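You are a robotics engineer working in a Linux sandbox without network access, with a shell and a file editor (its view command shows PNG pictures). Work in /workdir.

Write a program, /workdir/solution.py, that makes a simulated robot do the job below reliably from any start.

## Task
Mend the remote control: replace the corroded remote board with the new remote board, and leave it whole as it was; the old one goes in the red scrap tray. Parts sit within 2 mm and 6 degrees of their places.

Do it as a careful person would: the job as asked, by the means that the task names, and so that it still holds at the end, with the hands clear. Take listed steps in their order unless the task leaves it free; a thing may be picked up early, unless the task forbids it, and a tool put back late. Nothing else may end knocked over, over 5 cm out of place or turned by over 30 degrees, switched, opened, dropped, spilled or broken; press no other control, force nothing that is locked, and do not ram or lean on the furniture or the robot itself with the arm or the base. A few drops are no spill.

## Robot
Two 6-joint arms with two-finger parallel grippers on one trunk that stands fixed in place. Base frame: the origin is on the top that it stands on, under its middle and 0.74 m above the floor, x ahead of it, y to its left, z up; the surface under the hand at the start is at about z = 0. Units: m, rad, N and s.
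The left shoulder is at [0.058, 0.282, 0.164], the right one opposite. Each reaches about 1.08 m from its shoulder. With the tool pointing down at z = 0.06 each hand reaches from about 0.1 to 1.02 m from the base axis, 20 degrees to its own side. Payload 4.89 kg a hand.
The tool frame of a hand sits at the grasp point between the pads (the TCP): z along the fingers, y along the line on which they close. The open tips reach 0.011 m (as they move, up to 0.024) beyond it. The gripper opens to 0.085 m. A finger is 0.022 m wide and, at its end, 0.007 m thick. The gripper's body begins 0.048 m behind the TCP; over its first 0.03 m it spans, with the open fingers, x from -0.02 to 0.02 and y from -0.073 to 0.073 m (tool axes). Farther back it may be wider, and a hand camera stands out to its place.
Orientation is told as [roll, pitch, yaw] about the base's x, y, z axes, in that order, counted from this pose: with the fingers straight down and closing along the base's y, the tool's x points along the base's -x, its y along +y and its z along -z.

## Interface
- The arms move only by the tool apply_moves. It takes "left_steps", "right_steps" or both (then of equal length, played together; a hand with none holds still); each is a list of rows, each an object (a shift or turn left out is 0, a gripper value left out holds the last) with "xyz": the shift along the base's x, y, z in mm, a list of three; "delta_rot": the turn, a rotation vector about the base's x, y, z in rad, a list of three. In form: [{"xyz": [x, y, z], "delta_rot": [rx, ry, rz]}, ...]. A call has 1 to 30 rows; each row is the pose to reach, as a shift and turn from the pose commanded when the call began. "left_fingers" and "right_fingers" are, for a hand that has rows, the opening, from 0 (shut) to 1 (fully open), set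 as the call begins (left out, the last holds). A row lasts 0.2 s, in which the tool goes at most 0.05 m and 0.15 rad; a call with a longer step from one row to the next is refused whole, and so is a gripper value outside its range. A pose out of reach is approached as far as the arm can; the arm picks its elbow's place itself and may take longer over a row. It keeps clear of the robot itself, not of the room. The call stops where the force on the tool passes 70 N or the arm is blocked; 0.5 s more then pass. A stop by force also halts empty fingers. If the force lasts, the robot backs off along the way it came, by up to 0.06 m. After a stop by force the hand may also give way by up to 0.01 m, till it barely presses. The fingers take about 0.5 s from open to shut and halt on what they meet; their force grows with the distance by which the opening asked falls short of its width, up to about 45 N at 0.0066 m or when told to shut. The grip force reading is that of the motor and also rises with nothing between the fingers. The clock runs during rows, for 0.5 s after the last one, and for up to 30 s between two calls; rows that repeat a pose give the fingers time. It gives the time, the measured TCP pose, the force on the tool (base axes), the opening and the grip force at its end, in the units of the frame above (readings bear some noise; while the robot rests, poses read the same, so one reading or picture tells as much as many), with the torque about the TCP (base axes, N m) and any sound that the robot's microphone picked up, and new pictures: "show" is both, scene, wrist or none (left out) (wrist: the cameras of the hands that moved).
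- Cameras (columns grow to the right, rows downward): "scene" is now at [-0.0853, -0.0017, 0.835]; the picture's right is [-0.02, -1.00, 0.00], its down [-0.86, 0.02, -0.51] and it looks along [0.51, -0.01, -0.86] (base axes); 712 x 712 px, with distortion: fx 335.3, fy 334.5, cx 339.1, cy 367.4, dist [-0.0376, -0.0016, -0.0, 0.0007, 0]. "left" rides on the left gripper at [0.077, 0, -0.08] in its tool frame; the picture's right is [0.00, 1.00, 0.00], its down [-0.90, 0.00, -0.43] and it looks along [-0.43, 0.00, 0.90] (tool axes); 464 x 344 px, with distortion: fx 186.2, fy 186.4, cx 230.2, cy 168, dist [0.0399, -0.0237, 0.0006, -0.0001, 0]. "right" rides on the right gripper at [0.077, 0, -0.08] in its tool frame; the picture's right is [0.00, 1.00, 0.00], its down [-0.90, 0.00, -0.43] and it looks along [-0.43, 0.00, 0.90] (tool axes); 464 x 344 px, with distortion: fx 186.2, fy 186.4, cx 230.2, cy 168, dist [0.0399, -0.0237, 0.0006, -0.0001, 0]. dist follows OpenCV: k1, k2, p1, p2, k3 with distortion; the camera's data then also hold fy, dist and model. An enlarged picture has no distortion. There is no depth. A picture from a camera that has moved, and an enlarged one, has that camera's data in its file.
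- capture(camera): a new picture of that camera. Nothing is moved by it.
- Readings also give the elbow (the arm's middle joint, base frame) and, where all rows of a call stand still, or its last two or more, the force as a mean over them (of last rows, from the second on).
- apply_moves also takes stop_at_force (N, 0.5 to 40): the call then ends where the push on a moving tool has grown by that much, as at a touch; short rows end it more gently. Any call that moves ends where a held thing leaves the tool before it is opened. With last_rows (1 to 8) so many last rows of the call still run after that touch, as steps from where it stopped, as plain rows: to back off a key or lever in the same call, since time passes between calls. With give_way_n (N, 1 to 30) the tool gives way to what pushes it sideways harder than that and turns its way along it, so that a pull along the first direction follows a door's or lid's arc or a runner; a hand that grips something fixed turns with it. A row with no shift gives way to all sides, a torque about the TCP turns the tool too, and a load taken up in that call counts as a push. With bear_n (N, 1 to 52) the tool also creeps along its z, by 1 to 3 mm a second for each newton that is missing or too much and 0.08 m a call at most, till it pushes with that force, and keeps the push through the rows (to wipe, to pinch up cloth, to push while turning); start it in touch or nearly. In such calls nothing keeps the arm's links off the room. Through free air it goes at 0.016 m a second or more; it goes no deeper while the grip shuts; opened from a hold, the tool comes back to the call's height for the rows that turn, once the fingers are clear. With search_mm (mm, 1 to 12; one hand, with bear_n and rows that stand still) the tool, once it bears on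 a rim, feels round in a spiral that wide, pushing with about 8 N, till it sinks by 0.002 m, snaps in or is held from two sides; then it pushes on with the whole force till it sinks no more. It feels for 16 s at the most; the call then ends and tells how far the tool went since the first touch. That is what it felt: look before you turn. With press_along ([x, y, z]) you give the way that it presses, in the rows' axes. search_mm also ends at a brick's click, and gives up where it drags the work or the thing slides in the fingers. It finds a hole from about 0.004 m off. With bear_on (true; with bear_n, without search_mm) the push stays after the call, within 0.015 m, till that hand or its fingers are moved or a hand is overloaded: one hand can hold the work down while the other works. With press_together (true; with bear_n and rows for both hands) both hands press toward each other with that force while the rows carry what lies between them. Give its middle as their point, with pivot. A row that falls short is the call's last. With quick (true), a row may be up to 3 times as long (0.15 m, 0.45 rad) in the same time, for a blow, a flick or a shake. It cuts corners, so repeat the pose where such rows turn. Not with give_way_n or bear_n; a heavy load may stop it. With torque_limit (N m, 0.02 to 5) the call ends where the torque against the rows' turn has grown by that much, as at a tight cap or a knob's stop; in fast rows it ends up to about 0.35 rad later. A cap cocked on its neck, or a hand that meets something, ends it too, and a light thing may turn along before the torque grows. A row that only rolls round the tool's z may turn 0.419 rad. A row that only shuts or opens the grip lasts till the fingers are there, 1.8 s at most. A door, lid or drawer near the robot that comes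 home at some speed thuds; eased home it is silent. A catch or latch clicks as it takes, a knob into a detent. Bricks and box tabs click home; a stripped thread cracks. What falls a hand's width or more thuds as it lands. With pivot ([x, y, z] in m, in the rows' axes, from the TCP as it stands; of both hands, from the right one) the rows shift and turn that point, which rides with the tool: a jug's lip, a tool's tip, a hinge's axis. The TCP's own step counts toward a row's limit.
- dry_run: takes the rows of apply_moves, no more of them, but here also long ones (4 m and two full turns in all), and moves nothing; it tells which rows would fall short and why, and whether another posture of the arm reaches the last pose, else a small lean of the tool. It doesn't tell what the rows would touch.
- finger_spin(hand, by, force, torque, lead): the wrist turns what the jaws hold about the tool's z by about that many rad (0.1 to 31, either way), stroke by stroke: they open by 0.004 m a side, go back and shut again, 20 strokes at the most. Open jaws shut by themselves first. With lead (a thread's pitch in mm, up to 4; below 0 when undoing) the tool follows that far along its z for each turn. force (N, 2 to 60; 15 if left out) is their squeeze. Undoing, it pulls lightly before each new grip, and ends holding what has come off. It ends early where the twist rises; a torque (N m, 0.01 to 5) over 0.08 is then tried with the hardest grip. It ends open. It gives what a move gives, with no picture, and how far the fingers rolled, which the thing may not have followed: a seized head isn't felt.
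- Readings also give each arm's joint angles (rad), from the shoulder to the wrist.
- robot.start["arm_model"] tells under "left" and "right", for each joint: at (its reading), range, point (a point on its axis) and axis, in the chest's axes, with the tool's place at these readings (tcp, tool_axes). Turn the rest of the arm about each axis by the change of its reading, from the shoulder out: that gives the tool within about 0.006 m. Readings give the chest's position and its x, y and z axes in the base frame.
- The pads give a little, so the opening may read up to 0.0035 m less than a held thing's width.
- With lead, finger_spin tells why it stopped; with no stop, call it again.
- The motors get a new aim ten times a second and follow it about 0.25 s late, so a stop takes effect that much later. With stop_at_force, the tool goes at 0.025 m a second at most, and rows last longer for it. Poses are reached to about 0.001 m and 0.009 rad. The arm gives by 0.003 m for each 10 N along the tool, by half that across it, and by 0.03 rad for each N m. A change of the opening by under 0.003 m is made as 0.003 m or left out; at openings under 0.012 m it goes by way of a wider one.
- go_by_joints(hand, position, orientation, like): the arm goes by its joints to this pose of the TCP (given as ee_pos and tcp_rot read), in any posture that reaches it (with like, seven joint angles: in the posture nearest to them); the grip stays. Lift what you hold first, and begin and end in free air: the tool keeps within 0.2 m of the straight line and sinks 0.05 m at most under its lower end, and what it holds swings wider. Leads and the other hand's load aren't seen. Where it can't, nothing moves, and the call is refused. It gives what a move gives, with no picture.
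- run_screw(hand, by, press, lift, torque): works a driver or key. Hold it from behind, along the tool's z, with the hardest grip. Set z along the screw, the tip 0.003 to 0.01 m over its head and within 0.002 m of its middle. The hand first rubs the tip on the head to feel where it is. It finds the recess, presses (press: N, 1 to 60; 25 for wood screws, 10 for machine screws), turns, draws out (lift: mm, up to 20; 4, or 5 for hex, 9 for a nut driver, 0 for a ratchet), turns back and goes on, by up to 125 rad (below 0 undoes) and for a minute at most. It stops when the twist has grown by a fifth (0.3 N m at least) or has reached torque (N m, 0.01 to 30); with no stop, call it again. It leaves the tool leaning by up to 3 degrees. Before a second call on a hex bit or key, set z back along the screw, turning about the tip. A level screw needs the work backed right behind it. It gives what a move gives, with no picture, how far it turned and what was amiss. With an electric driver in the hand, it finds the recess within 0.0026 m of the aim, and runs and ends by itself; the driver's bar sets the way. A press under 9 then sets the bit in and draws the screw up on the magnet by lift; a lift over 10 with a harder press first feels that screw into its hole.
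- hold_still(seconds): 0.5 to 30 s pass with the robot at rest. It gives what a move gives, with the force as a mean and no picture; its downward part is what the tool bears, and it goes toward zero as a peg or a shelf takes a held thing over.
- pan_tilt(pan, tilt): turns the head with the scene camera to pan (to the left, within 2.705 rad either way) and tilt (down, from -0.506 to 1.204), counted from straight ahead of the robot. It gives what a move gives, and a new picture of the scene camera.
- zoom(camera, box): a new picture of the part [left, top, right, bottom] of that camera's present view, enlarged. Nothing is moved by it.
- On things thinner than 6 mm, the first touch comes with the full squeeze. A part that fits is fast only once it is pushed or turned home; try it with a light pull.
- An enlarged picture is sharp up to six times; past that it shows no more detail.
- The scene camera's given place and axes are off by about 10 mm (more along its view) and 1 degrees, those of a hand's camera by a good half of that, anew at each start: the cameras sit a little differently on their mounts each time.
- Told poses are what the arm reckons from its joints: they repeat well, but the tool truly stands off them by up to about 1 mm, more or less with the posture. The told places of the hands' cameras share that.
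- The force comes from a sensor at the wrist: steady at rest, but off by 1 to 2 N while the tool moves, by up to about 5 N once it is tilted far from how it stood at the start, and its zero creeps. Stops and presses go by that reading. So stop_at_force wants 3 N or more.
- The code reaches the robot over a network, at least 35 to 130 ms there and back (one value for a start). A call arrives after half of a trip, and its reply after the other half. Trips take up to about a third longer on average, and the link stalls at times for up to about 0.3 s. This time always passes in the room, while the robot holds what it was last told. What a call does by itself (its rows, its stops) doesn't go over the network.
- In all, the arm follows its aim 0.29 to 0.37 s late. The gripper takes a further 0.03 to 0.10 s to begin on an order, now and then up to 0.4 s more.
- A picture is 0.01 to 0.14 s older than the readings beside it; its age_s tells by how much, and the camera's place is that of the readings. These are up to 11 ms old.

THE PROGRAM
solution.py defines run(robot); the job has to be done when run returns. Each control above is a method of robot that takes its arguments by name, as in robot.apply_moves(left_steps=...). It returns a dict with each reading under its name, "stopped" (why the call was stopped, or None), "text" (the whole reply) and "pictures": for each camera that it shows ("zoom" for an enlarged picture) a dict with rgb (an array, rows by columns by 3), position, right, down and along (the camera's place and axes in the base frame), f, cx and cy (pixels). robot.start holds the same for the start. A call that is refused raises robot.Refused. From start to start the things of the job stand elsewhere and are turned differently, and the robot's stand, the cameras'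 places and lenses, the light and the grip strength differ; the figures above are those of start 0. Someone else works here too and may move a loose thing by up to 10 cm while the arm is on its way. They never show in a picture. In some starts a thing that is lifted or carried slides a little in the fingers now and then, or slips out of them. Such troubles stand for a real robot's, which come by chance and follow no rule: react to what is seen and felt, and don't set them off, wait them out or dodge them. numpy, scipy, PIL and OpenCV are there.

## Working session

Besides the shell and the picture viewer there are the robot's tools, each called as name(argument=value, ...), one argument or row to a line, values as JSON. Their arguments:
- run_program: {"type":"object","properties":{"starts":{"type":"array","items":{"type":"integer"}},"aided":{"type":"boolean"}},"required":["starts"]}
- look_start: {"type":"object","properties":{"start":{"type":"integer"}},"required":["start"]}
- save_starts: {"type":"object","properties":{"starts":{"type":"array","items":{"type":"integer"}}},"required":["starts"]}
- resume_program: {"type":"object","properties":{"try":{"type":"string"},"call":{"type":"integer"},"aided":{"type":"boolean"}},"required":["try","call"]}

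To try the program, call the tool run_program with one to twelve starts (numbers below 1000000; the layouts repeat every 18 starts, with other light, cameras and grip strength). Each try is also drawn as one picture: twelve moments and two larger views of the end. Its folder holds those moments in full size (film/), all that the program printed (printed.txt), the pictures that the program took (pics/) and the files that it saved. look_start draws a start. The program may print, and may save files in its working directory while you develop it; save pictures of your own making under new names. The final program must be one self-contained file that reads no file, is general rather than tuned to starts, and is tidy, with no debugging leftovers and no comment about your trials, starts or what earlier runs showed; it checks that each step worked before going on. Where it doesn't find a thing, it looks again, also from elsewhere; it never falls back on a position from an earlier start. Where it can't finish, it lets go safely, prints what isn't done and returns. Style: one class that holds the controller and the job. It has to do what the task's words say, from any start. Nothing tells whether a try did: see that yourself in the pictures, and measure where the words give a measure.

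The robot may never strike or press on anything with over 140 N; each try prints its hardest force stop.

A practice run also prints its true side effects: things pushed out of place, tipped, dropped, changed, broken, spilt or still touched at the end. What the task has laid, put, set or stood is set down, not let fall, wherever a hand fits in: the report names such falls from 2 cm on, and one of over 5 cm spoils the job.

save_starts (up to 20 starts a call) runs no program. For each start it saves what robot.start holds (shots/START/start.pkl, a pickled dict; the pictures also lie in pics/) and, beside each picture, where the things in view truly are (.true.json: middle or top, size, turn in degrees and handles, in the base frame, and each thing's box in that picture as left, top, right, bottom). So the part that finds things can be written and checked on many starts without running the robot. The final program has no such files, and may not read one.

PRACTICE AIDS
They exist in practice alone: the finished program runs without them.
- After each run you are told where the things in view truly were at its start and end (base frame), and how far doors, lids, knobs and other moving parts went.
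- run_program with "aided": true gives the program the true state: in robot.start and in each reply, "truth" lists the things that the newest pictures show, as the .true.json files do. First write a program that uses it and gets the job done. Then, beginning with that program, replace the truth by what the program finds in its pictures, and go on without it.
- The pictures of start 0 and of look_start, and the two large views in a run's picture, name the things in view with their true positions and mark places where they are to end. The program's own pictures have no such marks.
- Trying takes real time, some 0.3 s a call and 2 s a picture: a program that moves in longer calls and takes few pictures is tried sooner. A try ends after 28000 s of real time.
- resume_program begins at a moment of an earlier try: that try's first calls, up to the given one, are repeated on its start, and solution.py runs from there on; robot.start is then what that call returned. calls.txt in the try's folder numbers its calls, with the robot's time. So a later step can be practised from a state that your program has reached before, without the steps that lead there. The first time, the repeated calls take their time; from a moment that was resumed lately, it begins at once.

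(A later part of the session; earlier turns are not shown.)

```bash
cd /workdir && cat dev/e4.py dev/e5.py | grep -n -i -B2 -A12 "key" | head -120; for r in 007 008 009; do echo == $r; grep -n -i -A7 "key" runs/${r}_start8/printed.txt | cut -c1-220 | head -30; done
```

```text
41-    r=b.move('left', xy(r1,0.045)); r=b.move('left', xy(r1,0.025), step=0.001, stop_at_force=3, show='wrist'); brief(r,'left','face down'); tr(r)
42-    r=b.move('left', fingers=0.8, hold=2); r=b.move('left', xy(r1,0.09), fingers=1.0, show='wrist'); tr(r)
43:    views('keypad', c, yaw, 0.075)
44-    b.move('left', xy(c,0.06), fingers=0.6, hold=2)
45-    r=b.move('left', xy(c,0.0495), step=0.005, hold=1, show='wrist'); brief(r,'left')
46-    r=b.move('left', fingers=0.4, hold=3, show='wrist'); brief(r,'left'); tr(r)
47-    r=b.move('left', xy(c,0.065), step=0.002, show='wrist'); brief(r,'left'); tr(r)
48-def run(robot):
49-    b = B(robot)
50-    c = np.array([0.2587,0.008,0.026]); yaw=np.radians(-90)
51-    ax=np.array([np.cos(yaw),np.sin(yaw),0]); n=np.array([-np.sin(yaw),np.cos(yaw),0])
52-    nb=np.array([0.396,-0.209,0.016]); jy=np.radians(-94); V=np.array([-np.sin(jy),np.cos(jy),0]);U=np.array([np.cos(jy),np.sin(jy),0])
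53-    tray=np.array([0.36,0.214,0.011])
54-    def zz():
55-        b.zoom('left',[130,70,330,300])
--
73-    r2=nb-V*0.076
74-    r=b.move('left', xy(r2,0.07), toolR(jy), show='wrist'); zz()
75:    r=b.move('left', xy(r2,0.045)); r=b.move('left', xy(r2,0.033), step=0.001, stop_at_force=3, show='wrist'); brief(r,'left','keys down'); tr(r)
76-    r=b.move('left', fingers=0.6, hold=2); r=b.move('left', xy(r2,0.075)+U*0.03, fingers=1.0, show='wrist'); tr(r); zz()
77-    views('old', c, yaw, 0.07)
78-    b.move('left', xy(c,0.06), fingers=0.6, hold=2)
79-    r=b.move('left', xy(c,0.0455), step=0.005, hold=1, show='wrist'); brief(r,'left'); zz()
80-    r=b.move('left', fingers=0.41, hold=3, show='wrist'); brief(r,'left'); tr(r); zz()
81-    r=b.move('left', xy(c,0.065), step=0.002, show='wrist'); brief(r,'left'); tr(r); zz()
82-    r=b.move('left', xy(tray,0.07), toolR(jy), show='wrist'); brief(r,'left'); tr(r)
83-    r=b.move('left', xy(tray,0.045)); r=b.move('left', xy(tray,0.025), step=0.001, stop_at_force=3, show='wrist'); brief(r,'left','old down'); tr(r)
84-    r=b.move('left', fingers=0.55, hold=2); r=b.move('left', xy(tray,0.09), show='wrist'); tr(r)
85-    b.move('left', fingers=1.0)
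86-    views('empty', c, yaw, 0.065)
87-    views('new', nb, jy, 0.06)
== 007
8:    remote body [0.258, -0.012, 0.02] -90.0 t0 [0.007, 0.034]; new remote board [0.396, -0.209, 0.016] -94.0 t0 [0.015, 0.017]; rubber keypad [0.258, 0.008, 0.032] -90.0 t0 [0.027, 0.037]; face plate [0.244, -0.198, 0.
9:    remote body [0.258, -0.012, 0.02] -90.0 t0 [0.007, 0.034]; new remote board [0.396, -0.209, 0.016] -94.0 t0 [0.015, 0.017]; rubber keypad [0.258, 0.008, 0.032] -90.0 t0 [0.027, 0.037]; face plate [0.244, -0.198, 0.
10:keypad view 0 0.0
11:keypad view 1.5707963267948966 0.0
12:keypad view 1.5707963267948966 -0.55
13:keypad view 3.141592653589793 0.0
14- 76.6 l [0.259, 0.008, 0.0502] [-0.003, -0.002, -1.576] F [0.0, -0.2, 0.4] M [0.02, 0.0, 0.01] w 0.0512 0.0  
15- 78.3 l [0.2589, 0.008, 0.0503] [-0.003, 0.0, -1.576] F [-0.2, -0.1, 0.7] M [0.03, 0.05, 0.01] w 0.0343 0.8  
16:    remote body [0.258, -0.012, 0.02] -90.0 t0 [0.007, 0.034]; new remote board [0.396, -0.209, 0.016] -94.0 t0 [0.015, 0.017]; rubber keypad [0.259, 0.008, 0.031] -90.0 t0 [0.026, 0.036]; face plate [0.244, -0.198, 0
17- 80.6 l [0.2594, 0.008, 0.0653] [-0.003, -0.002, -1.576] F [-0.1, -0.2, -0.9] M [0.04, -0.01, -0.02] w 0.0343 1.3  
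18:    remote body [0.258, -0.012, 0.02] -90.0 t0 [0.007, 0.034]; new remote board [0.396, -0.209, 0.016] -94.0 t0 [0.015, 0.017]; rubber keypad [0.26, 0.008, 0.046] -90.0 t0 [0.042, 0.051]; face plate [0.244, -0.198, 0.
== 008
1:keys down 86.1 l [0.32, -0.2037, 0.0375] [-0.007, -0.003, -1.646] F [0.1, -0.2, -0.6] M [0.04, 0.04, 0.0] w 0.0343 0.6 stopped in row 10 (left hand): the force on the tool changed 
2:    remote body [0.258, -0.012, 0.02] -90.0 t0 [0.007, 0.034]; new remote board [0.396, -0.209, 0.016] -94.0 t0 [0.015, 0.017]; rubber keypad [0.32, -0.204, 0.02] -94.0 t0 [0.015, 0.025]; face plate [0.244, -0.198, 0.0
3:    remote body [0.258, -0.012, 0.02] -90.0 t0 [0.007, 0.034]; new remote board [0.396, -0.209, 0.016] -94.0 t0 [0.015, 0.017]; rubber keypad [0.32, -0.204, 0.02] -94.0 t0 [0.015, 0.025]; face plate [0.244, -0.198, 0.0
4-old view 0 0.0
5-old view 1.5707963267948966 0.0
6-old view 1.5707963267948966 -0.55
7-old view 3.141592653589793 0.0
8- 109.9 l [0.2583, 0.008, 0.0461] [0.003, 0.004, -1.571] F [-0.2, -0.3, 0.2] M [0.04, -0.02, 0.01] w 0.0512 0.0  
9- 111.9 l [0.2583, 0.0079, 0.0466] [0.002, 0.004, -1.571] F [-0.6, 0.1, 3.8] M [0.07, 0.06, -0.01] w 0.0379 18.1  
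10:    remote body [0.258, -0.012, 0.02] -90.0 t0 [0.007, 0.034]; new remote board [0.396, -0.209, 0.016] -94.0 t0 [0.015, 0.017]; rubber keypad [0.32, -0.204, 0.02] -94.0 t0 [0.015, 0.025]; face plate [0.244, -0.198, 0.
11- 114.7 l [0.2582, 0.0081, 0.065] [0.003, 0.004, -1.571] F [0.0, -0.1, -0.1] M [0.0, 0.01, 0.0] w 0.0379 18.8  
12:    remote body [0.258, -0.012, 0.02] -90.0 t0 [0.007, 0.034]; new remote board [0.396, -0.209, 0.016] -94.0 t0 [0.015, 0.017]; rubber keypad [0.32, -0.204, 0.02] -94.0 t0 [0.015, 0.025]; face plate [0.244, -0.198, 0.
13- 116.7 l [0.3596, 0.2137, 0.0703] [0.004, -0.002, -1.639] F [-0.6, 0.0, -0.1] M [-0.01, -0.09, 0.0] w 0.0379 18.5  
14:    remote body [0.258, -0.012, 0.02] -90.0 t0 [0.007, 0.034]; new remote board [0.396, -0.209, 0.016] -94.0 t0 [0.015, 0.017]; rubber keypad [0.32, -0.204, 0.02] -94.0 t0 [0.015, 0.025]; face plate [0.244, -0.198, 0.
15-old down 118.6 l [0.3599, 0.2143, 0.047] [0.004, -0.002, -1.639] F [0.8, -0.4, 1.2] M [0.08, 0.08, -0.01] w 0.0379 18.9 stopped in row 2 (left hand): the force on the tool changed  
16:    remote body [0.258, -0.012, 0.02] -90.0 t0 [0.007, 0.034]; new remote board [0.396, -0.209, 0.016] -94.0 t0 [0.015, 0.017]; rubber keypad [0.32, -0.204, 0.02] -94.0 t0 [0.015, 0.025]; face plate [0.244, -0.198, 0.
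17:    remote body [0.258, -0.012, 0.02] -90.0 t0 [0.007, 0.034]; new remote board [0.396, -0.209, 0.016] -94.0 t0 [0.015, 0.017]; rubber keypad [0.32, -0.204, 0.02] -94.0 t0 [0.015, 0.025]; face plate [0.244, -0.198, 0.
18-empty view 0 0.0
19-empty view 1.5707963267948966 0.0
20-empty view 1.5707963267948966 -0.55
21-empty view 3.141592653589793 0.0
22-new view 0 0.0
23-new view 1.5707963267948966 0.0
24-new view 1.5707963267948966 -0.55
--
28:    remote body [0.258, -0.012, 0.02] -90.0 t0 [0.007, 0.034]; new remote board [0.396, -0.209, 0.016] -94.0 t3 [0.015, 0.018]; rubber keypad [0.32, -0.204, 0.02] -94.0 t0 [0.015, 0.025]; face plate [0.244, -0.198, 0.
29- 166.1 l [0.396, -0.2092, 0.0695] [-0.002, 0.004, -1.641] F [0.0, 0.1, 0.1] M [-0.01, 0.01, -0.02] w 0.0379 18.9  
30:    remote body [0.258, -0.012, 0.02] -90.0 t0 [0.007, 0.034]; new remote board [0.396, -0.209, 0.051] -94.0 t3 [0.049, 0.053]; rubber keypad [0.32, -0.204, 0.02] -94.0 t0 [0.015, 0.025]; face plate [0.244, -0.198, 0.
31- 168.4 l [0.3087, 0.0076, 0.0693] [0.0, 0.003, -1.575] F [0.7, -0.2, 0.0] M [0.01, 0.09, 0.0] w 0.0379 18.4  
32:    remote body [0.258, -0.012, 0.02] -90.0 t0 [0.007, 0.034]; new remote board [0.309, 0.008, 0.05] -90.0 t3 [0.049, 0.052]; rubber keypad [0.32, -0.204, 0.02] -94.0 t0 [0.015, 0.025]; face plate [0.244, -0.198, 0.01
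== 009
8:keys down 188.7 l [0.259, 0.0007, 0.0499] [0.004, 0.005, -1.574] F [0.0, -0.2, 1.0] M [0.03, 0.0, 0.0] w 0.0271 0.0 stopped in row 14 (left hand): the force on the tool changed 
9-      [([0.32, -0.204, 0.02], -94.0, 0, [0.015, 0.025])]
10-      [([0.32, -0.204, 0.02], -94.0, 0, [0.015, 0.025])]
11- 194.8 l [0.2447, -0.1971, 0.032] [-0.004, 0.0, -1.639] F [-0.1, 0.1, 0.9] M [0.0, 0.0, 0.01] w 0.0612 0.0  
12- 196.5 l [0.2446, -0.1971, 0.0321] [-0.004, 0.0, -1.639] F [0.2, 0.5, 0.7] M [-0.07, 0.06, 0.02] w 0.0499 39.9  
13-      [([0.244, -0.198, 0.056], -94.0, 0, [0.05, 0.062])]
14-      [([0.259, 0.008, 0.046], -90.0, 0, [0.04, 0.052])]
15-face down 206.8 l [0.259, 0.0082, 0.0467] [-0.003, -0.002, -1.573] F [0.3, 0.1, 1.2] M [0.02, 0.05, 0.0] w 0.0499 39.0 stopped in row 22 (left hand): the force on the tool changed 
--
27:    remote body [0.259, -0.012, 0.02] -90.0 t0 [0.007, 0.034]; new remote board [0.259, 0.007, 0.026] -91.0 t0 [0.025, 0.027]; rubber keypad [0.32, -0.204, 0.02] -94.0 t0 [0.015, 0.025]; face plate [0.259, 0.008, 0.03
28- 221.1 l [0.2593, 0.0091, 0.0466] [-0.003, -0.002, -1.573] F [0.2, -0.2, 1.3] M [0.04, 0.05, 0.01] w 0.0499 39.5 stopped in row 9 (left hand): the force on the tool changed  
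29:    remote body [0.259, -0.012, 0.02] -90.0 t0 [0.007, 0.034]; new remote board [0.259, 0.007, 0.026] -91.0 t0 [0.025, 0.027]; rubber keypad [0.32, -0.204, 0.02] -94.0 t0 [0.015, 0.025]; face plate [0.259, 0.008, 0.02
30- 228.8 l [0.3587, 0.2141, 0.0455] [-0.004, 0.0, -1.634] F [-0.2, 0.0, 0.7] M [0.0, -0.04, 0.0] w 0.0379 39.6  
31-      [([0.359, 0.214, 0.051], -94.0, 0, [0.05, 0.051])]
32- 235.3 l [0.3795, 0.05, 0.0294] [-0.002, 0.0, -1.634] F [0.2, 0.1, 1.0] M [-0.01, 0.01, 0.02] w 0.0379 39.8 stopped in row 13 (left hand): the force on the tool changed 
33-      [([0.379, 0.05, 0.008], -94.0, 0, [0.007, 0.009])]
34- 241.1 l [0.3804, 0.0499, 0.0286] [-0.002, 0.0, -1.634] F [-0.3, 0.1, 1.0] M [-0.03, -0.04, -0.01] w 0.0449 0.0 stopped in row 14 (left hand): the force on the tool changed 
35- 243.6 l [0.3806, 0.05, 0.0293] [0.0, 0.002, -1.633] F [-0.2, 0.3, 3.7] M [-0.04, -0.01, -0.01] w 0.0376 8.1  
36- 245.9 l [0.3804, 0.05, 0.0496] [0.0, 0.002, -1.633] F [-0.3, 0.7, -0.1] M [-0.1, -0.03, -0.02] w 0.0376 17.8  
```

```bash
cd /workdir && wc -l dev/main.py && sed -n 1,460p dev/main.py
```

```text
917 dev/main.py
"""Mend the remote control: change its corroded board for the new one.

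One hand holds the remote by its battery end while the other pulls the face plate off. That other
hand then moves the keypad aside, puts the old board in the scrap tray, fits the new board, the
keypad and the face plate, and presses the plate till it snaps. Things are found by fitting models
of their edges to the pictures; the working hand's camera is calibrated first.

Poses are 4 x 4 matrices in the base frame. A thing's origin is the middle of its underside, its x
runs along its length and its z points up. The remote's origin lies midway between its two pins,
and its x points to the battery end.
"""
from types import SimpleNamespace

import cv2
import numpy as np
from numpy.linalg import inv, norm
from scipy.optimize import least_squares
from scipy.spatial.transform import Rotation

MM = 0.001
FULL_OPENING = 0.0853
FINGERS_DOWN = np.diag([-1.0, 1.0, -1.0, 1.0])
WORK_ZONE = (0.08, 0.62, -0.45, 0.48)
JOB_BOARD_THICKNESS = 7 * MM
CARRY_HEIGHT = 41 * MM
LOOK_HEIGHT = 52 * MM

SIZE = {name: np.array(size) * MM for name, size in {
    "job board": (600, 240, 0), "scrap tray": (170, 85, 18), "rest": (100, 20, 8),
    "remote": (185, 50, 30), "body": (185, 50, 27), "face plate": (143, 50, 11.9),
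    "keypad": (130, 38, 2), "old board": (130, 38, 1.6), "new board": (130, 38, 1.6)}.items()}
BODY_MIDDLE = 20 * MM
BATTERY_END = 92 * MM
TRAY_FLOOR = 4 * MM
# Height of each part's underside over the body's, when the part is in its place.
SEAT = {"face plate": 13 * MM, "keypad": 20 * MM, "old board": 18.4 * MM, "new board": 18.4 * MM}
# Height of the fingertips over a part's underside, and the opening asked for, when it is gripped.
GRIP = {"face plate": (3.5 * MM, 40 * MM), "keypad": (0.6 * MM, 33 * MM),
        "old board": (-2 * MM, 34 * MM), "new board": (-2 * MM, 34 * MM)}

# Weights of red, green and blue whose sum rises from the inside of an edge to its outside.
CUES = {"pale": (-1, 0, 0), "black": (-0.9, 0, 1.3), "hole": (0.6, 0.4, 0),
        "old board": (-0.15, -1, 0.45), "new board": (0, -1, 0.75),
        "pad on green": (-0.8, 1, 0), "pad on brown": (1, 0, -0.8), "red": (-1, 1, 0),
        "green": (1, -1, 0), "blue": (1, 0, -1), "yellow": (-0.5, -0.5, 1)}
# How far a fit may stray from its guess: along and about the thing's x, y and z.
STANDING = np.array([0.02, 0.02, 0.0002, 0.0005, 0.0005, 0.1])
LOOSE = np.array([0.02, 0.02, 0.01, 0.03, 0.03, 0.1])
SAME_HEADING = np.array([0.005, 0.005, 0.0002, 0.0005, 0.0005, 0.002])


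class RemoteMender:
    """The controller and the job. InterruptedError ends one attempt, RuntimeError the job."""

    def __init__(self, robot):
        self.robot = robot
        self.reply = robot.start
        self.aims = {hand: self.tool(hand) for hand in ("left", "right")}
        self.sounds = []
        self.shapes = self.build_shapes()
        self.places = {}
        self.floor = JOB_BOARD_THICKNESS
        self.hand, self.helper = "left", "right"
        self.mount, self.calibrated = np.eye(4), False
        self.held, self.in_hand = None, None
        self.closed = True

    # ------------------------------------------------------------------ the job

    def mend(self):
        steps = [
            ("find the parts", self.survey),
            ("calibrate the hand's camera", self.calibrate),
            ("take the face plate off", lambda: self.set_aside("face plate")),
            ("take the keypad out", lambda: self.set_aside("keypad")),
            ("put the old board in the scrap tray", self.scrap_old_board),
            ("fit the new board", lambda: self.fit_part("new board")),
            ("fit the keypad", lambda: self.fit_part("keypad")),
            ("fit the face plate", lambda: self.fit_part("face plate")),
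            ("snap the face plate home", self.snap_shut)]
        for index, (what, step) in enumerate(steps):
            try:
                self.persist(what, step)
            except (RuntimeError, self.robot.Refused) as error:
                print(f"Stopped: {error}.")
                print("Not done:", "; ".join(what for what, _ in steps[index:]))
                break
        else:
            print("The remote is mended, and the old board is in the scrap tray.")
        self.withdraw()

    def persist(self, what, step):
        for _ in range(7):
            try:
                return step()
            except InterruptedError as upset:
                print(f"Trying again to {what}: {upset}.")
        raise RuntimeError(f"could not {what}")

    def survey(self):
        """Find everything from above, and give the work to the hand on the face plate's side."""
        self.park("left")
        self.park("right")
        names = ["job board", "remote", "new board", "scrap tray"]
        for view in self.overviews():
            for name in names:
                if name not in self.places:
                    self.search(name, view)
            if "job board" in self.places and "rest 0" not in self.places:
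                self.find_rests(view)
            if all(name in self.places for name in names):
                break
        else:
            raise RuntimeError("cannot see the " + ", ".join(set(names) - set(self.places)))
        if self.places["remote"][1, 0] > 0:
            self.hand, self.helper = "right", "left"
        for name, place in self.places.items():
            self.accept(name, [(place, 1)], 0)
        self.first_sight = self.places["remote"]

    def set_aside(self, name):
        if name == "face plate" and self.closed:
            self.pull_face_plate()
        self.take(name)
        self.set_down(self.free_spot(name))
        self.locate(name)
        if self.distance_to("body", self.footprint(name)).min() < 0:
            raise InterruptedError(f"the {name} still lies on the remote")

    def pull_face_plate(self):
        """The plate is snapped to a loose body, so the other hand holds the battery end down."""
        self.grasp("remote")
        remote = self.places["body"] = self.places["remote"]
        grip = self.aims[self.hand]
        lean = remote @ self.pose((BATTERY_END, 0, 14 * MM), (0, 0.4, 0))
        hold = self.tool_at(lean @ self.pose(turn=(0, 0, np.pi)), SIZE["body"][1])
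        above = hold @ self.pose((0, 0, -0.09))
        try:
            self.move(self.helper, above, **self.fingers(self.helper, 0.066))
            self.move(self.helper, hold @ self.pose((0, 0, -0.025)))
            self.approach(self.helper, hold)
            if abs(self.set_fingers(self.helper, 0) - SIZE["body"][1]) > 4 * MM:
                raise InterruptedError("the battery end is not between the fingers")
            self.sounds.clear()
            for lift in np.arange(6, 25, 6) * MM:
                self.command(self.hand, self.raised(grip, lift), 0.008)
                if "pop" in self.sounds or self.lift_since(grip) > 15 * MM:
                    self.closed = False
                    self.rise()
                    break
        finally:
            if self.closed:
                self.command(self.hand, grip, 0.01)
                self.let_go()
            self.set_fingers(self.helper, 0.066)
            self.command(self.helper, above, 0.1)
            self.park(self.helper)
        if self.closed:
            raise InterruptedError("the face plate did not come off")
        del self.places["remote"]
        for name in ("face plate", "keypad", "old board"):
            self.places[name] = self.raised(remote, SEAT[name])

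    def scrap_old_board(self):
        self.take("old board")
        self.locate("scrap tray")
        self.set_down(self.raised(self.places["scrap tray"], TRAY_FLOOR))
        self.locate("old board")
        if self.distance_to("scrap tray", self.footprint("old board")).max() > -2 * MM:
            raise InterruptedError("the old board does not lie inside the tray")

    def fit_part(self, name):
        if self.held is None:
            self.locate("body")
        self.take(name)
        if not self.sight_body():
            self.locate("body")
            if not self.sight_body():
                raise InterruptedError("the remote is no longer where it was")
        seat = self.raised(self.places["body"], SEAT[name])
        self.carry(self.raised(seat, 17 * MM))
        if not self.look().shows_hold:
            raise InterruptedError(f"the {name} cannot be made out in the fingers")
        for gap in (8.5 * MM, 4.5 * MM):
            self.approach(self.hand, self.tool_for(self.raised(seat, gap)))
        self.feel(self.tool_for(self.raised(seat, -2.5 * MM)))
        slack = 3.2 * MM if name == "face plate" else 1.3 * MM
        if self.held_pose()[2, 3] - seat[2, 3] > slack:
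            raise InterruptedError(f"the {name} stopped short of its seat")
        self.let_go()
        self.check_seated(name, slack)

    def sight_body(self):
        """Held a little past its place, the load leaves the body's end in view right under the camera."""
        self.carry(self.places["body"] @ self.pose((0.022, 0, CARRY_HEIGHT)))
        return self.refine("body", self.look(), SAME_HEADING)

    def check_seated(self, name, slack):
        view = self.locate(name)
        if not self.refine("body", view, STANDING):
            self.locate("body")
        seat = self.raised(self.places["body"], SEAT[name])
        part = self.places[name] if name == "keypad" else self.facing(self.places[name], seat)
        error = np.array([self.apply(part, end) - self.apply(seat, end) for end in self.corners(name)])
        if norm(error[:, :2], axis=1).max() > 1.6 * MM or error[:, 2].max() > slack:
            raise InterruptedError(f"the {name} does not sit in its place")

    def snap_shut(self):
        """Press on the plate's margins, beside the keys, till it snaps and lies at its old height."""
        try:
            self.check_seated("face plate", 3.2 * MM)
        except InterruptedError:
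            self.fit_part("face plate")
        self.sounds.clear()
        self.touch_face_plate(self.places["body"])
        for force in (32, 45):
            self.stay(self.hand, 15, bear_n=force)
            if "snap" in self.sounds:
                break
        self.rise()
        if "snap" not in self.sounds:
            raise InterruptedError("the face plate did not snap")
        self.closed = True
        self.check_seated("face plate", 1.0 * MM)

    def withdraw(self):
        """Set down whatever is still held, and take both hands clear."""
        try:
            if self.held:
                self.feel(self.raised(self.tool(self.hand), -0.08), speed=0.012)
                self.let_go()
            self.park(self.hand)
            self.park(self.helper)
        except (InterruptedError, self.robot.Refused) as error:
            print(f"The hands could not be withdrawn: {error}.")

    # ------------------------------------------------------------------ handling parts

    def take(self, name):
        """End with the part in the hand at carrying height, and with its pose in the hand known."""
        if self.held is None:
            self.grasp(name)
        self.rise()
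        self.look()

    def grasp(self, name):
        part = "face plate" if name == "remote" else name
        width = SIZE[part][1]
        tips, squeeze = GRIP[part]
        self.locate(name)
        base = SEAT[part] if name == "remote" else 0
        over = self.tool_at(self.raised(self.places[name], base + SIZE[part][2] + 5 * MM), width)
        self.travel(self.raised(over, 12 * MM), opening=width + 9 * MM)
        self.approach(self.hand, over)
        if not self.refine(name, self.look(), LOOSE):
            raise InterruptedError(f"the {name} is no longer where it was")
        place = self.raised(self.places[name], base)
        if place[2, 2] > np.cos(0.04):
            place = self.level(place)
        tips = max(tips, self.floor - place[2, 3] - 0.3 * MM)
        self.approach(self.hand, self.tool_at(self.raised(place, tips), width))
        opening = self.set_fingers(self.hand, squeeze)
        if abs(opening - (squeeze if part == "keypad" else width)) > 2.5 * MM:
            self.let_go()
            raise InterruptedError(f"the fingers did not close on the {part}")
        self.held, self.in_hand = part, inv(self.tool(self.hand)) @ place

    def set_down(self, place):
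        self.carry(self.raised(place, 24 * MM))
        self.look()
        self.approach(self.hand, self.tool_for(self.raised(place, 6 * MM)))
        self.feel(self.tool_for(self.raised(place, -3 * MM)))
        self.let_go()

    def let_go(self):
        name = self.held
        if name:
            self.places[name] = self.held_pose()
        self.held = None
        width = SIZE[name][1] if name else self.opening(self.hand)
        self.set_fingers(self.hand, width + 8 * MM)
        self.rise()

    def check_grip(self):
        """The soft keypad shows in the grip force, the other parts in the opening."""
        name = self.held
        for _ in range(2):
            if name == "keypad" and self.reply[f"{self.hand}_grip_force"] > 0.6:
                return
            if name != "keypad" and self.opening(self.hand) > SIZE[name][1] - 2.5 * MM:
                return
            self.stay(self.hand)
        place = self.level(self.held_pose())
        place[2, 3] = self.floor
        self.places[name], self.held = place, None
        raise InterruptedError(f"the {name} slipped out of the fingers")

    def free_spot(self, name):
        """A place near the remote with room for the part and the fingers, on a rest if one is free."""
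        rests = [key for key in self.places if key.startswith("rest")]
        board, body = self.places["job board"], self.places["body"]
        height = SIZE["rest"][2] if name == "keypad" else 0
        spots = [(self.places[key] @ self.pose((x, 0, height)), key)
                 for key in rests for x in (0, -8 * MM, 8 * MM, -14 * MM, 14 * MM)]
        spots += [(board @ self.pose((x, y, 0)), None)
                  for x in np.arange(-0.22, 0.221, 0.02) for y in np.arange(-0.09, 0.091, 0.015)]
        outline = self.grid(*SIZE[name][:2])
        fingers = self.grid(0.03, SIZE[name][1] + 0.03)

        def cost(spot):
            place, rest = spot
            points = self.apply(place, np.vstack([outline, fingers]))
            others = set(self.places) - {"job board", name, rest}
            room = min(self.distance_to(other, points).min() for other in others)
            margin = -self.distance_to("job board", self.apply(place, outline)).max()
            tight = max(0, 12 * MM - room) + max(0, 6 * MM - margin)
            shift = norm((place - self.places[rest])[:2, 3]) if rest else 0.1
            return 100 * tight + 5 * shift + norm((place - body)[:2, 3])

        place, rest = min(spots, key=cost)
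        if rest:
            on_rest = inv(self.places[rest]) @ place
            self.locate(rest)
            place = self.places[rest] @ on_rest
        return place

    def touch_face_plate(self, remote):
        """Rest the fingertips on the plate's margins, and tell their height."""
        opening = SIZE["keypad"][1]
        top = self.raised(remote, SEAT["face plate"] + SIZE["face plate"][2])
        self.travel(self.tool_at(self.raised(top, 16 * MM), opening), opening=opening)
        self.approach(self.hand, self.tool_at(self.raised(top, 9 * MM), opening))
        if not self.feel(self.tool_at(self.raised(top, -15 * MM), opening)):
            raise InterruptedError("the fingers did not meet the face plate")
        return self.tool(self.hand)[2, 3] - self.tip_reach(self.opening(self.hand))

    # ------------------------------------------------------------------ moving

    def side(self):
        return 1 if self.hand == "left" else -1

    def tool(self, hand):
        turn = Rotation.from_euler("xyz", self.reply[f"{hand}_tcp_rot"]).as_rotvec()
        return self.pose(self.reply[f"{hand}_ee_pos"], turn) @ FINGERS_DOWN

    def opening(self, hand):
        return self.reply[f"{hand}_gripper_width"]

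    def held_pose(self):
        return self.tool(self.hand) @ self.in_hand

    def lift_since(self, start):
        return self.tool(self.hand)[2, 3] - start[2, 3]

    @staticmethod
    def tip_reach(opening):
        """How far the fingertips stand out past the TCP; they swing on links as they close."""
        return np.sqrt(0.057 ** 2 - (opening / 2 - 0.006) ** 2) - 0.033

    def tool_at(self, place, opening):
        """The tool pose that has the fingertips at a place, closing along its y."""
        return place @ self.pose((0, 0, self.tip_reach(opening))) @ FINGERS_DOWN

    def tool_for(self, place):
        """The tool pose that brings the held part to a place."""
        return place @ inv(self.in_hand)

    def command(self, hand, goal, speed, settle=1, **options):
        """Send a hand straight to a pose; tells why it stopped, if it did.

        Rows count from the pose last commanded, which no reading tells, so it is kept track of here.
        """
        start = self.aims[hand]
        shift = goal[:3, 3] - start[:3, 3]
        turn = Rotation.from_matrix(goal[:3, :3] @ start[:3, :3].T).as_rotvec()
        count = int(max(norm(shift) / (0.2 * speed), norm(turn) / 0.12)) + 1
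        done = np.r_[np.arange(count + 1) / count, np.ones(settle)]
        for first in range(0, len(done) - 1, 30):
            options[f"{hand}_steps"] = [
                {"xyz": (shift * part / MM).tolist(), "delta_rot": (turn * part).tolist()}
                for part in done[first + 1:first + 31] - done[first]]
            self.reply = self.robot.apply_moves(**options)
            self.sounds += [word.strip(",.;") for line in self.reply["text"].splitlines()
                            if line.startswith("heard") for word in line.split()[1:]]
            if self.reply["stopped"]:
                break
        stop, tool = self.reply["stopped"] or "", self.tool(hand)
        error = self.vector(inv(goal) @ tool)
        if "row's line" in stop and norm(shift) > MM:
            part = (tool - start)[:3, 3] @ shift / (shift @ shift)
            self.aims[hand] = self.pose(start[:3, 3] + part * shift, part * turn)
            self.aims[hand][:3, :3] = self.aims[hand][:3, :3] @ start[:3, :3]
        elif stop or norm(error[:3]) > 1.5 * MM:
            self.aims[hand] = tool
        else:
            self.aims[hand] = self.nudged(goal, error * (0.3 if norm(shift) > 0.02 else 0))
        return stop

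    def met_on_way(self, hand, goal, speed, **options):
        """Move, watching over the load; tells whether the hand was stopped by something in its way."""
        for _ in range(4):
            stop = self.command(hand, goal, speed, **options)
            if self.held and hand == self.hand:
                self.check_grip()
            if "left the tool" not in stop:
                break
        return bool(stop)

    def move(self, hand, goal, speed=0.18, **options):
        if self.met_on_way(hand, goal, speed, **options):
            raise InterruptedError(self.reply["stopped"])

    def stay(self, hand, rows=1, **options):
        self.command(hand, self.aims[hand], 1, rows - 1, **options)

    @staticmethod
    def fingers(hand, opening):
        return {f"{hand}_fingers": min(opening / FULL_OPENING, 1)}

    def set_fingers(self, hand, opening):
        for _ in range(3):
            self.stay(hand, 4, **self.fingers(hand, opening))
            if not self.reply["stopped"]:
                break
        return self.opening(hand)

    def feel(self, goal, speed=0.004):
        """Creep toward a pose; tells whether something was touched on the way."""
        return self.met_on_way(self.hand, goal, speed, stop_at_force=4)

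    def approach(self, hand, goal):
        """Go slowly to a pose close to things, then ease out what the joints' dead band leaves."""
        self.move(hand, goal, 0.015, stop_at_force=7)
        for _ in range(4):
            error = (self.tool(hand) - goal)[:3, 3]
            if np.abs(error).max() < 0.45 * MM:
                break
            self.aims[hand] = self.pose(0.5 * error) @ self.aims[hand]
            self.move(hand, goal)

    def lowest_point(self, tool):
        points = [self.apply(tool, (0, 0, self.tip_reach(0)))]
        if self.held:
            points += list(self.apply(tool @ self.in_hand, self.corners(self.held)))
        return min(point[2] for point in points)

    def clear(self, tool):
        """The tool pose, raised if need be till the fingers and their load pass over everything."""
        return self.raised(tool, max(0, self.floor + CARRY_HEIGHT - 3 * MM - self.lowest_point(tool)))

    def rise(self):
        for _ in range(3):
            aim = self.aims[self.hand]
            if self.clear(aim)[2, 3] - self.tool(self.hand)[2, 3] < 2 * MM:
                break
            self.met_on_way(self.hand, self.clear(aim), 0.04)

    def travel(self, goal, opening=None):
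        self.rise()
        above = self.clear(goal)
```

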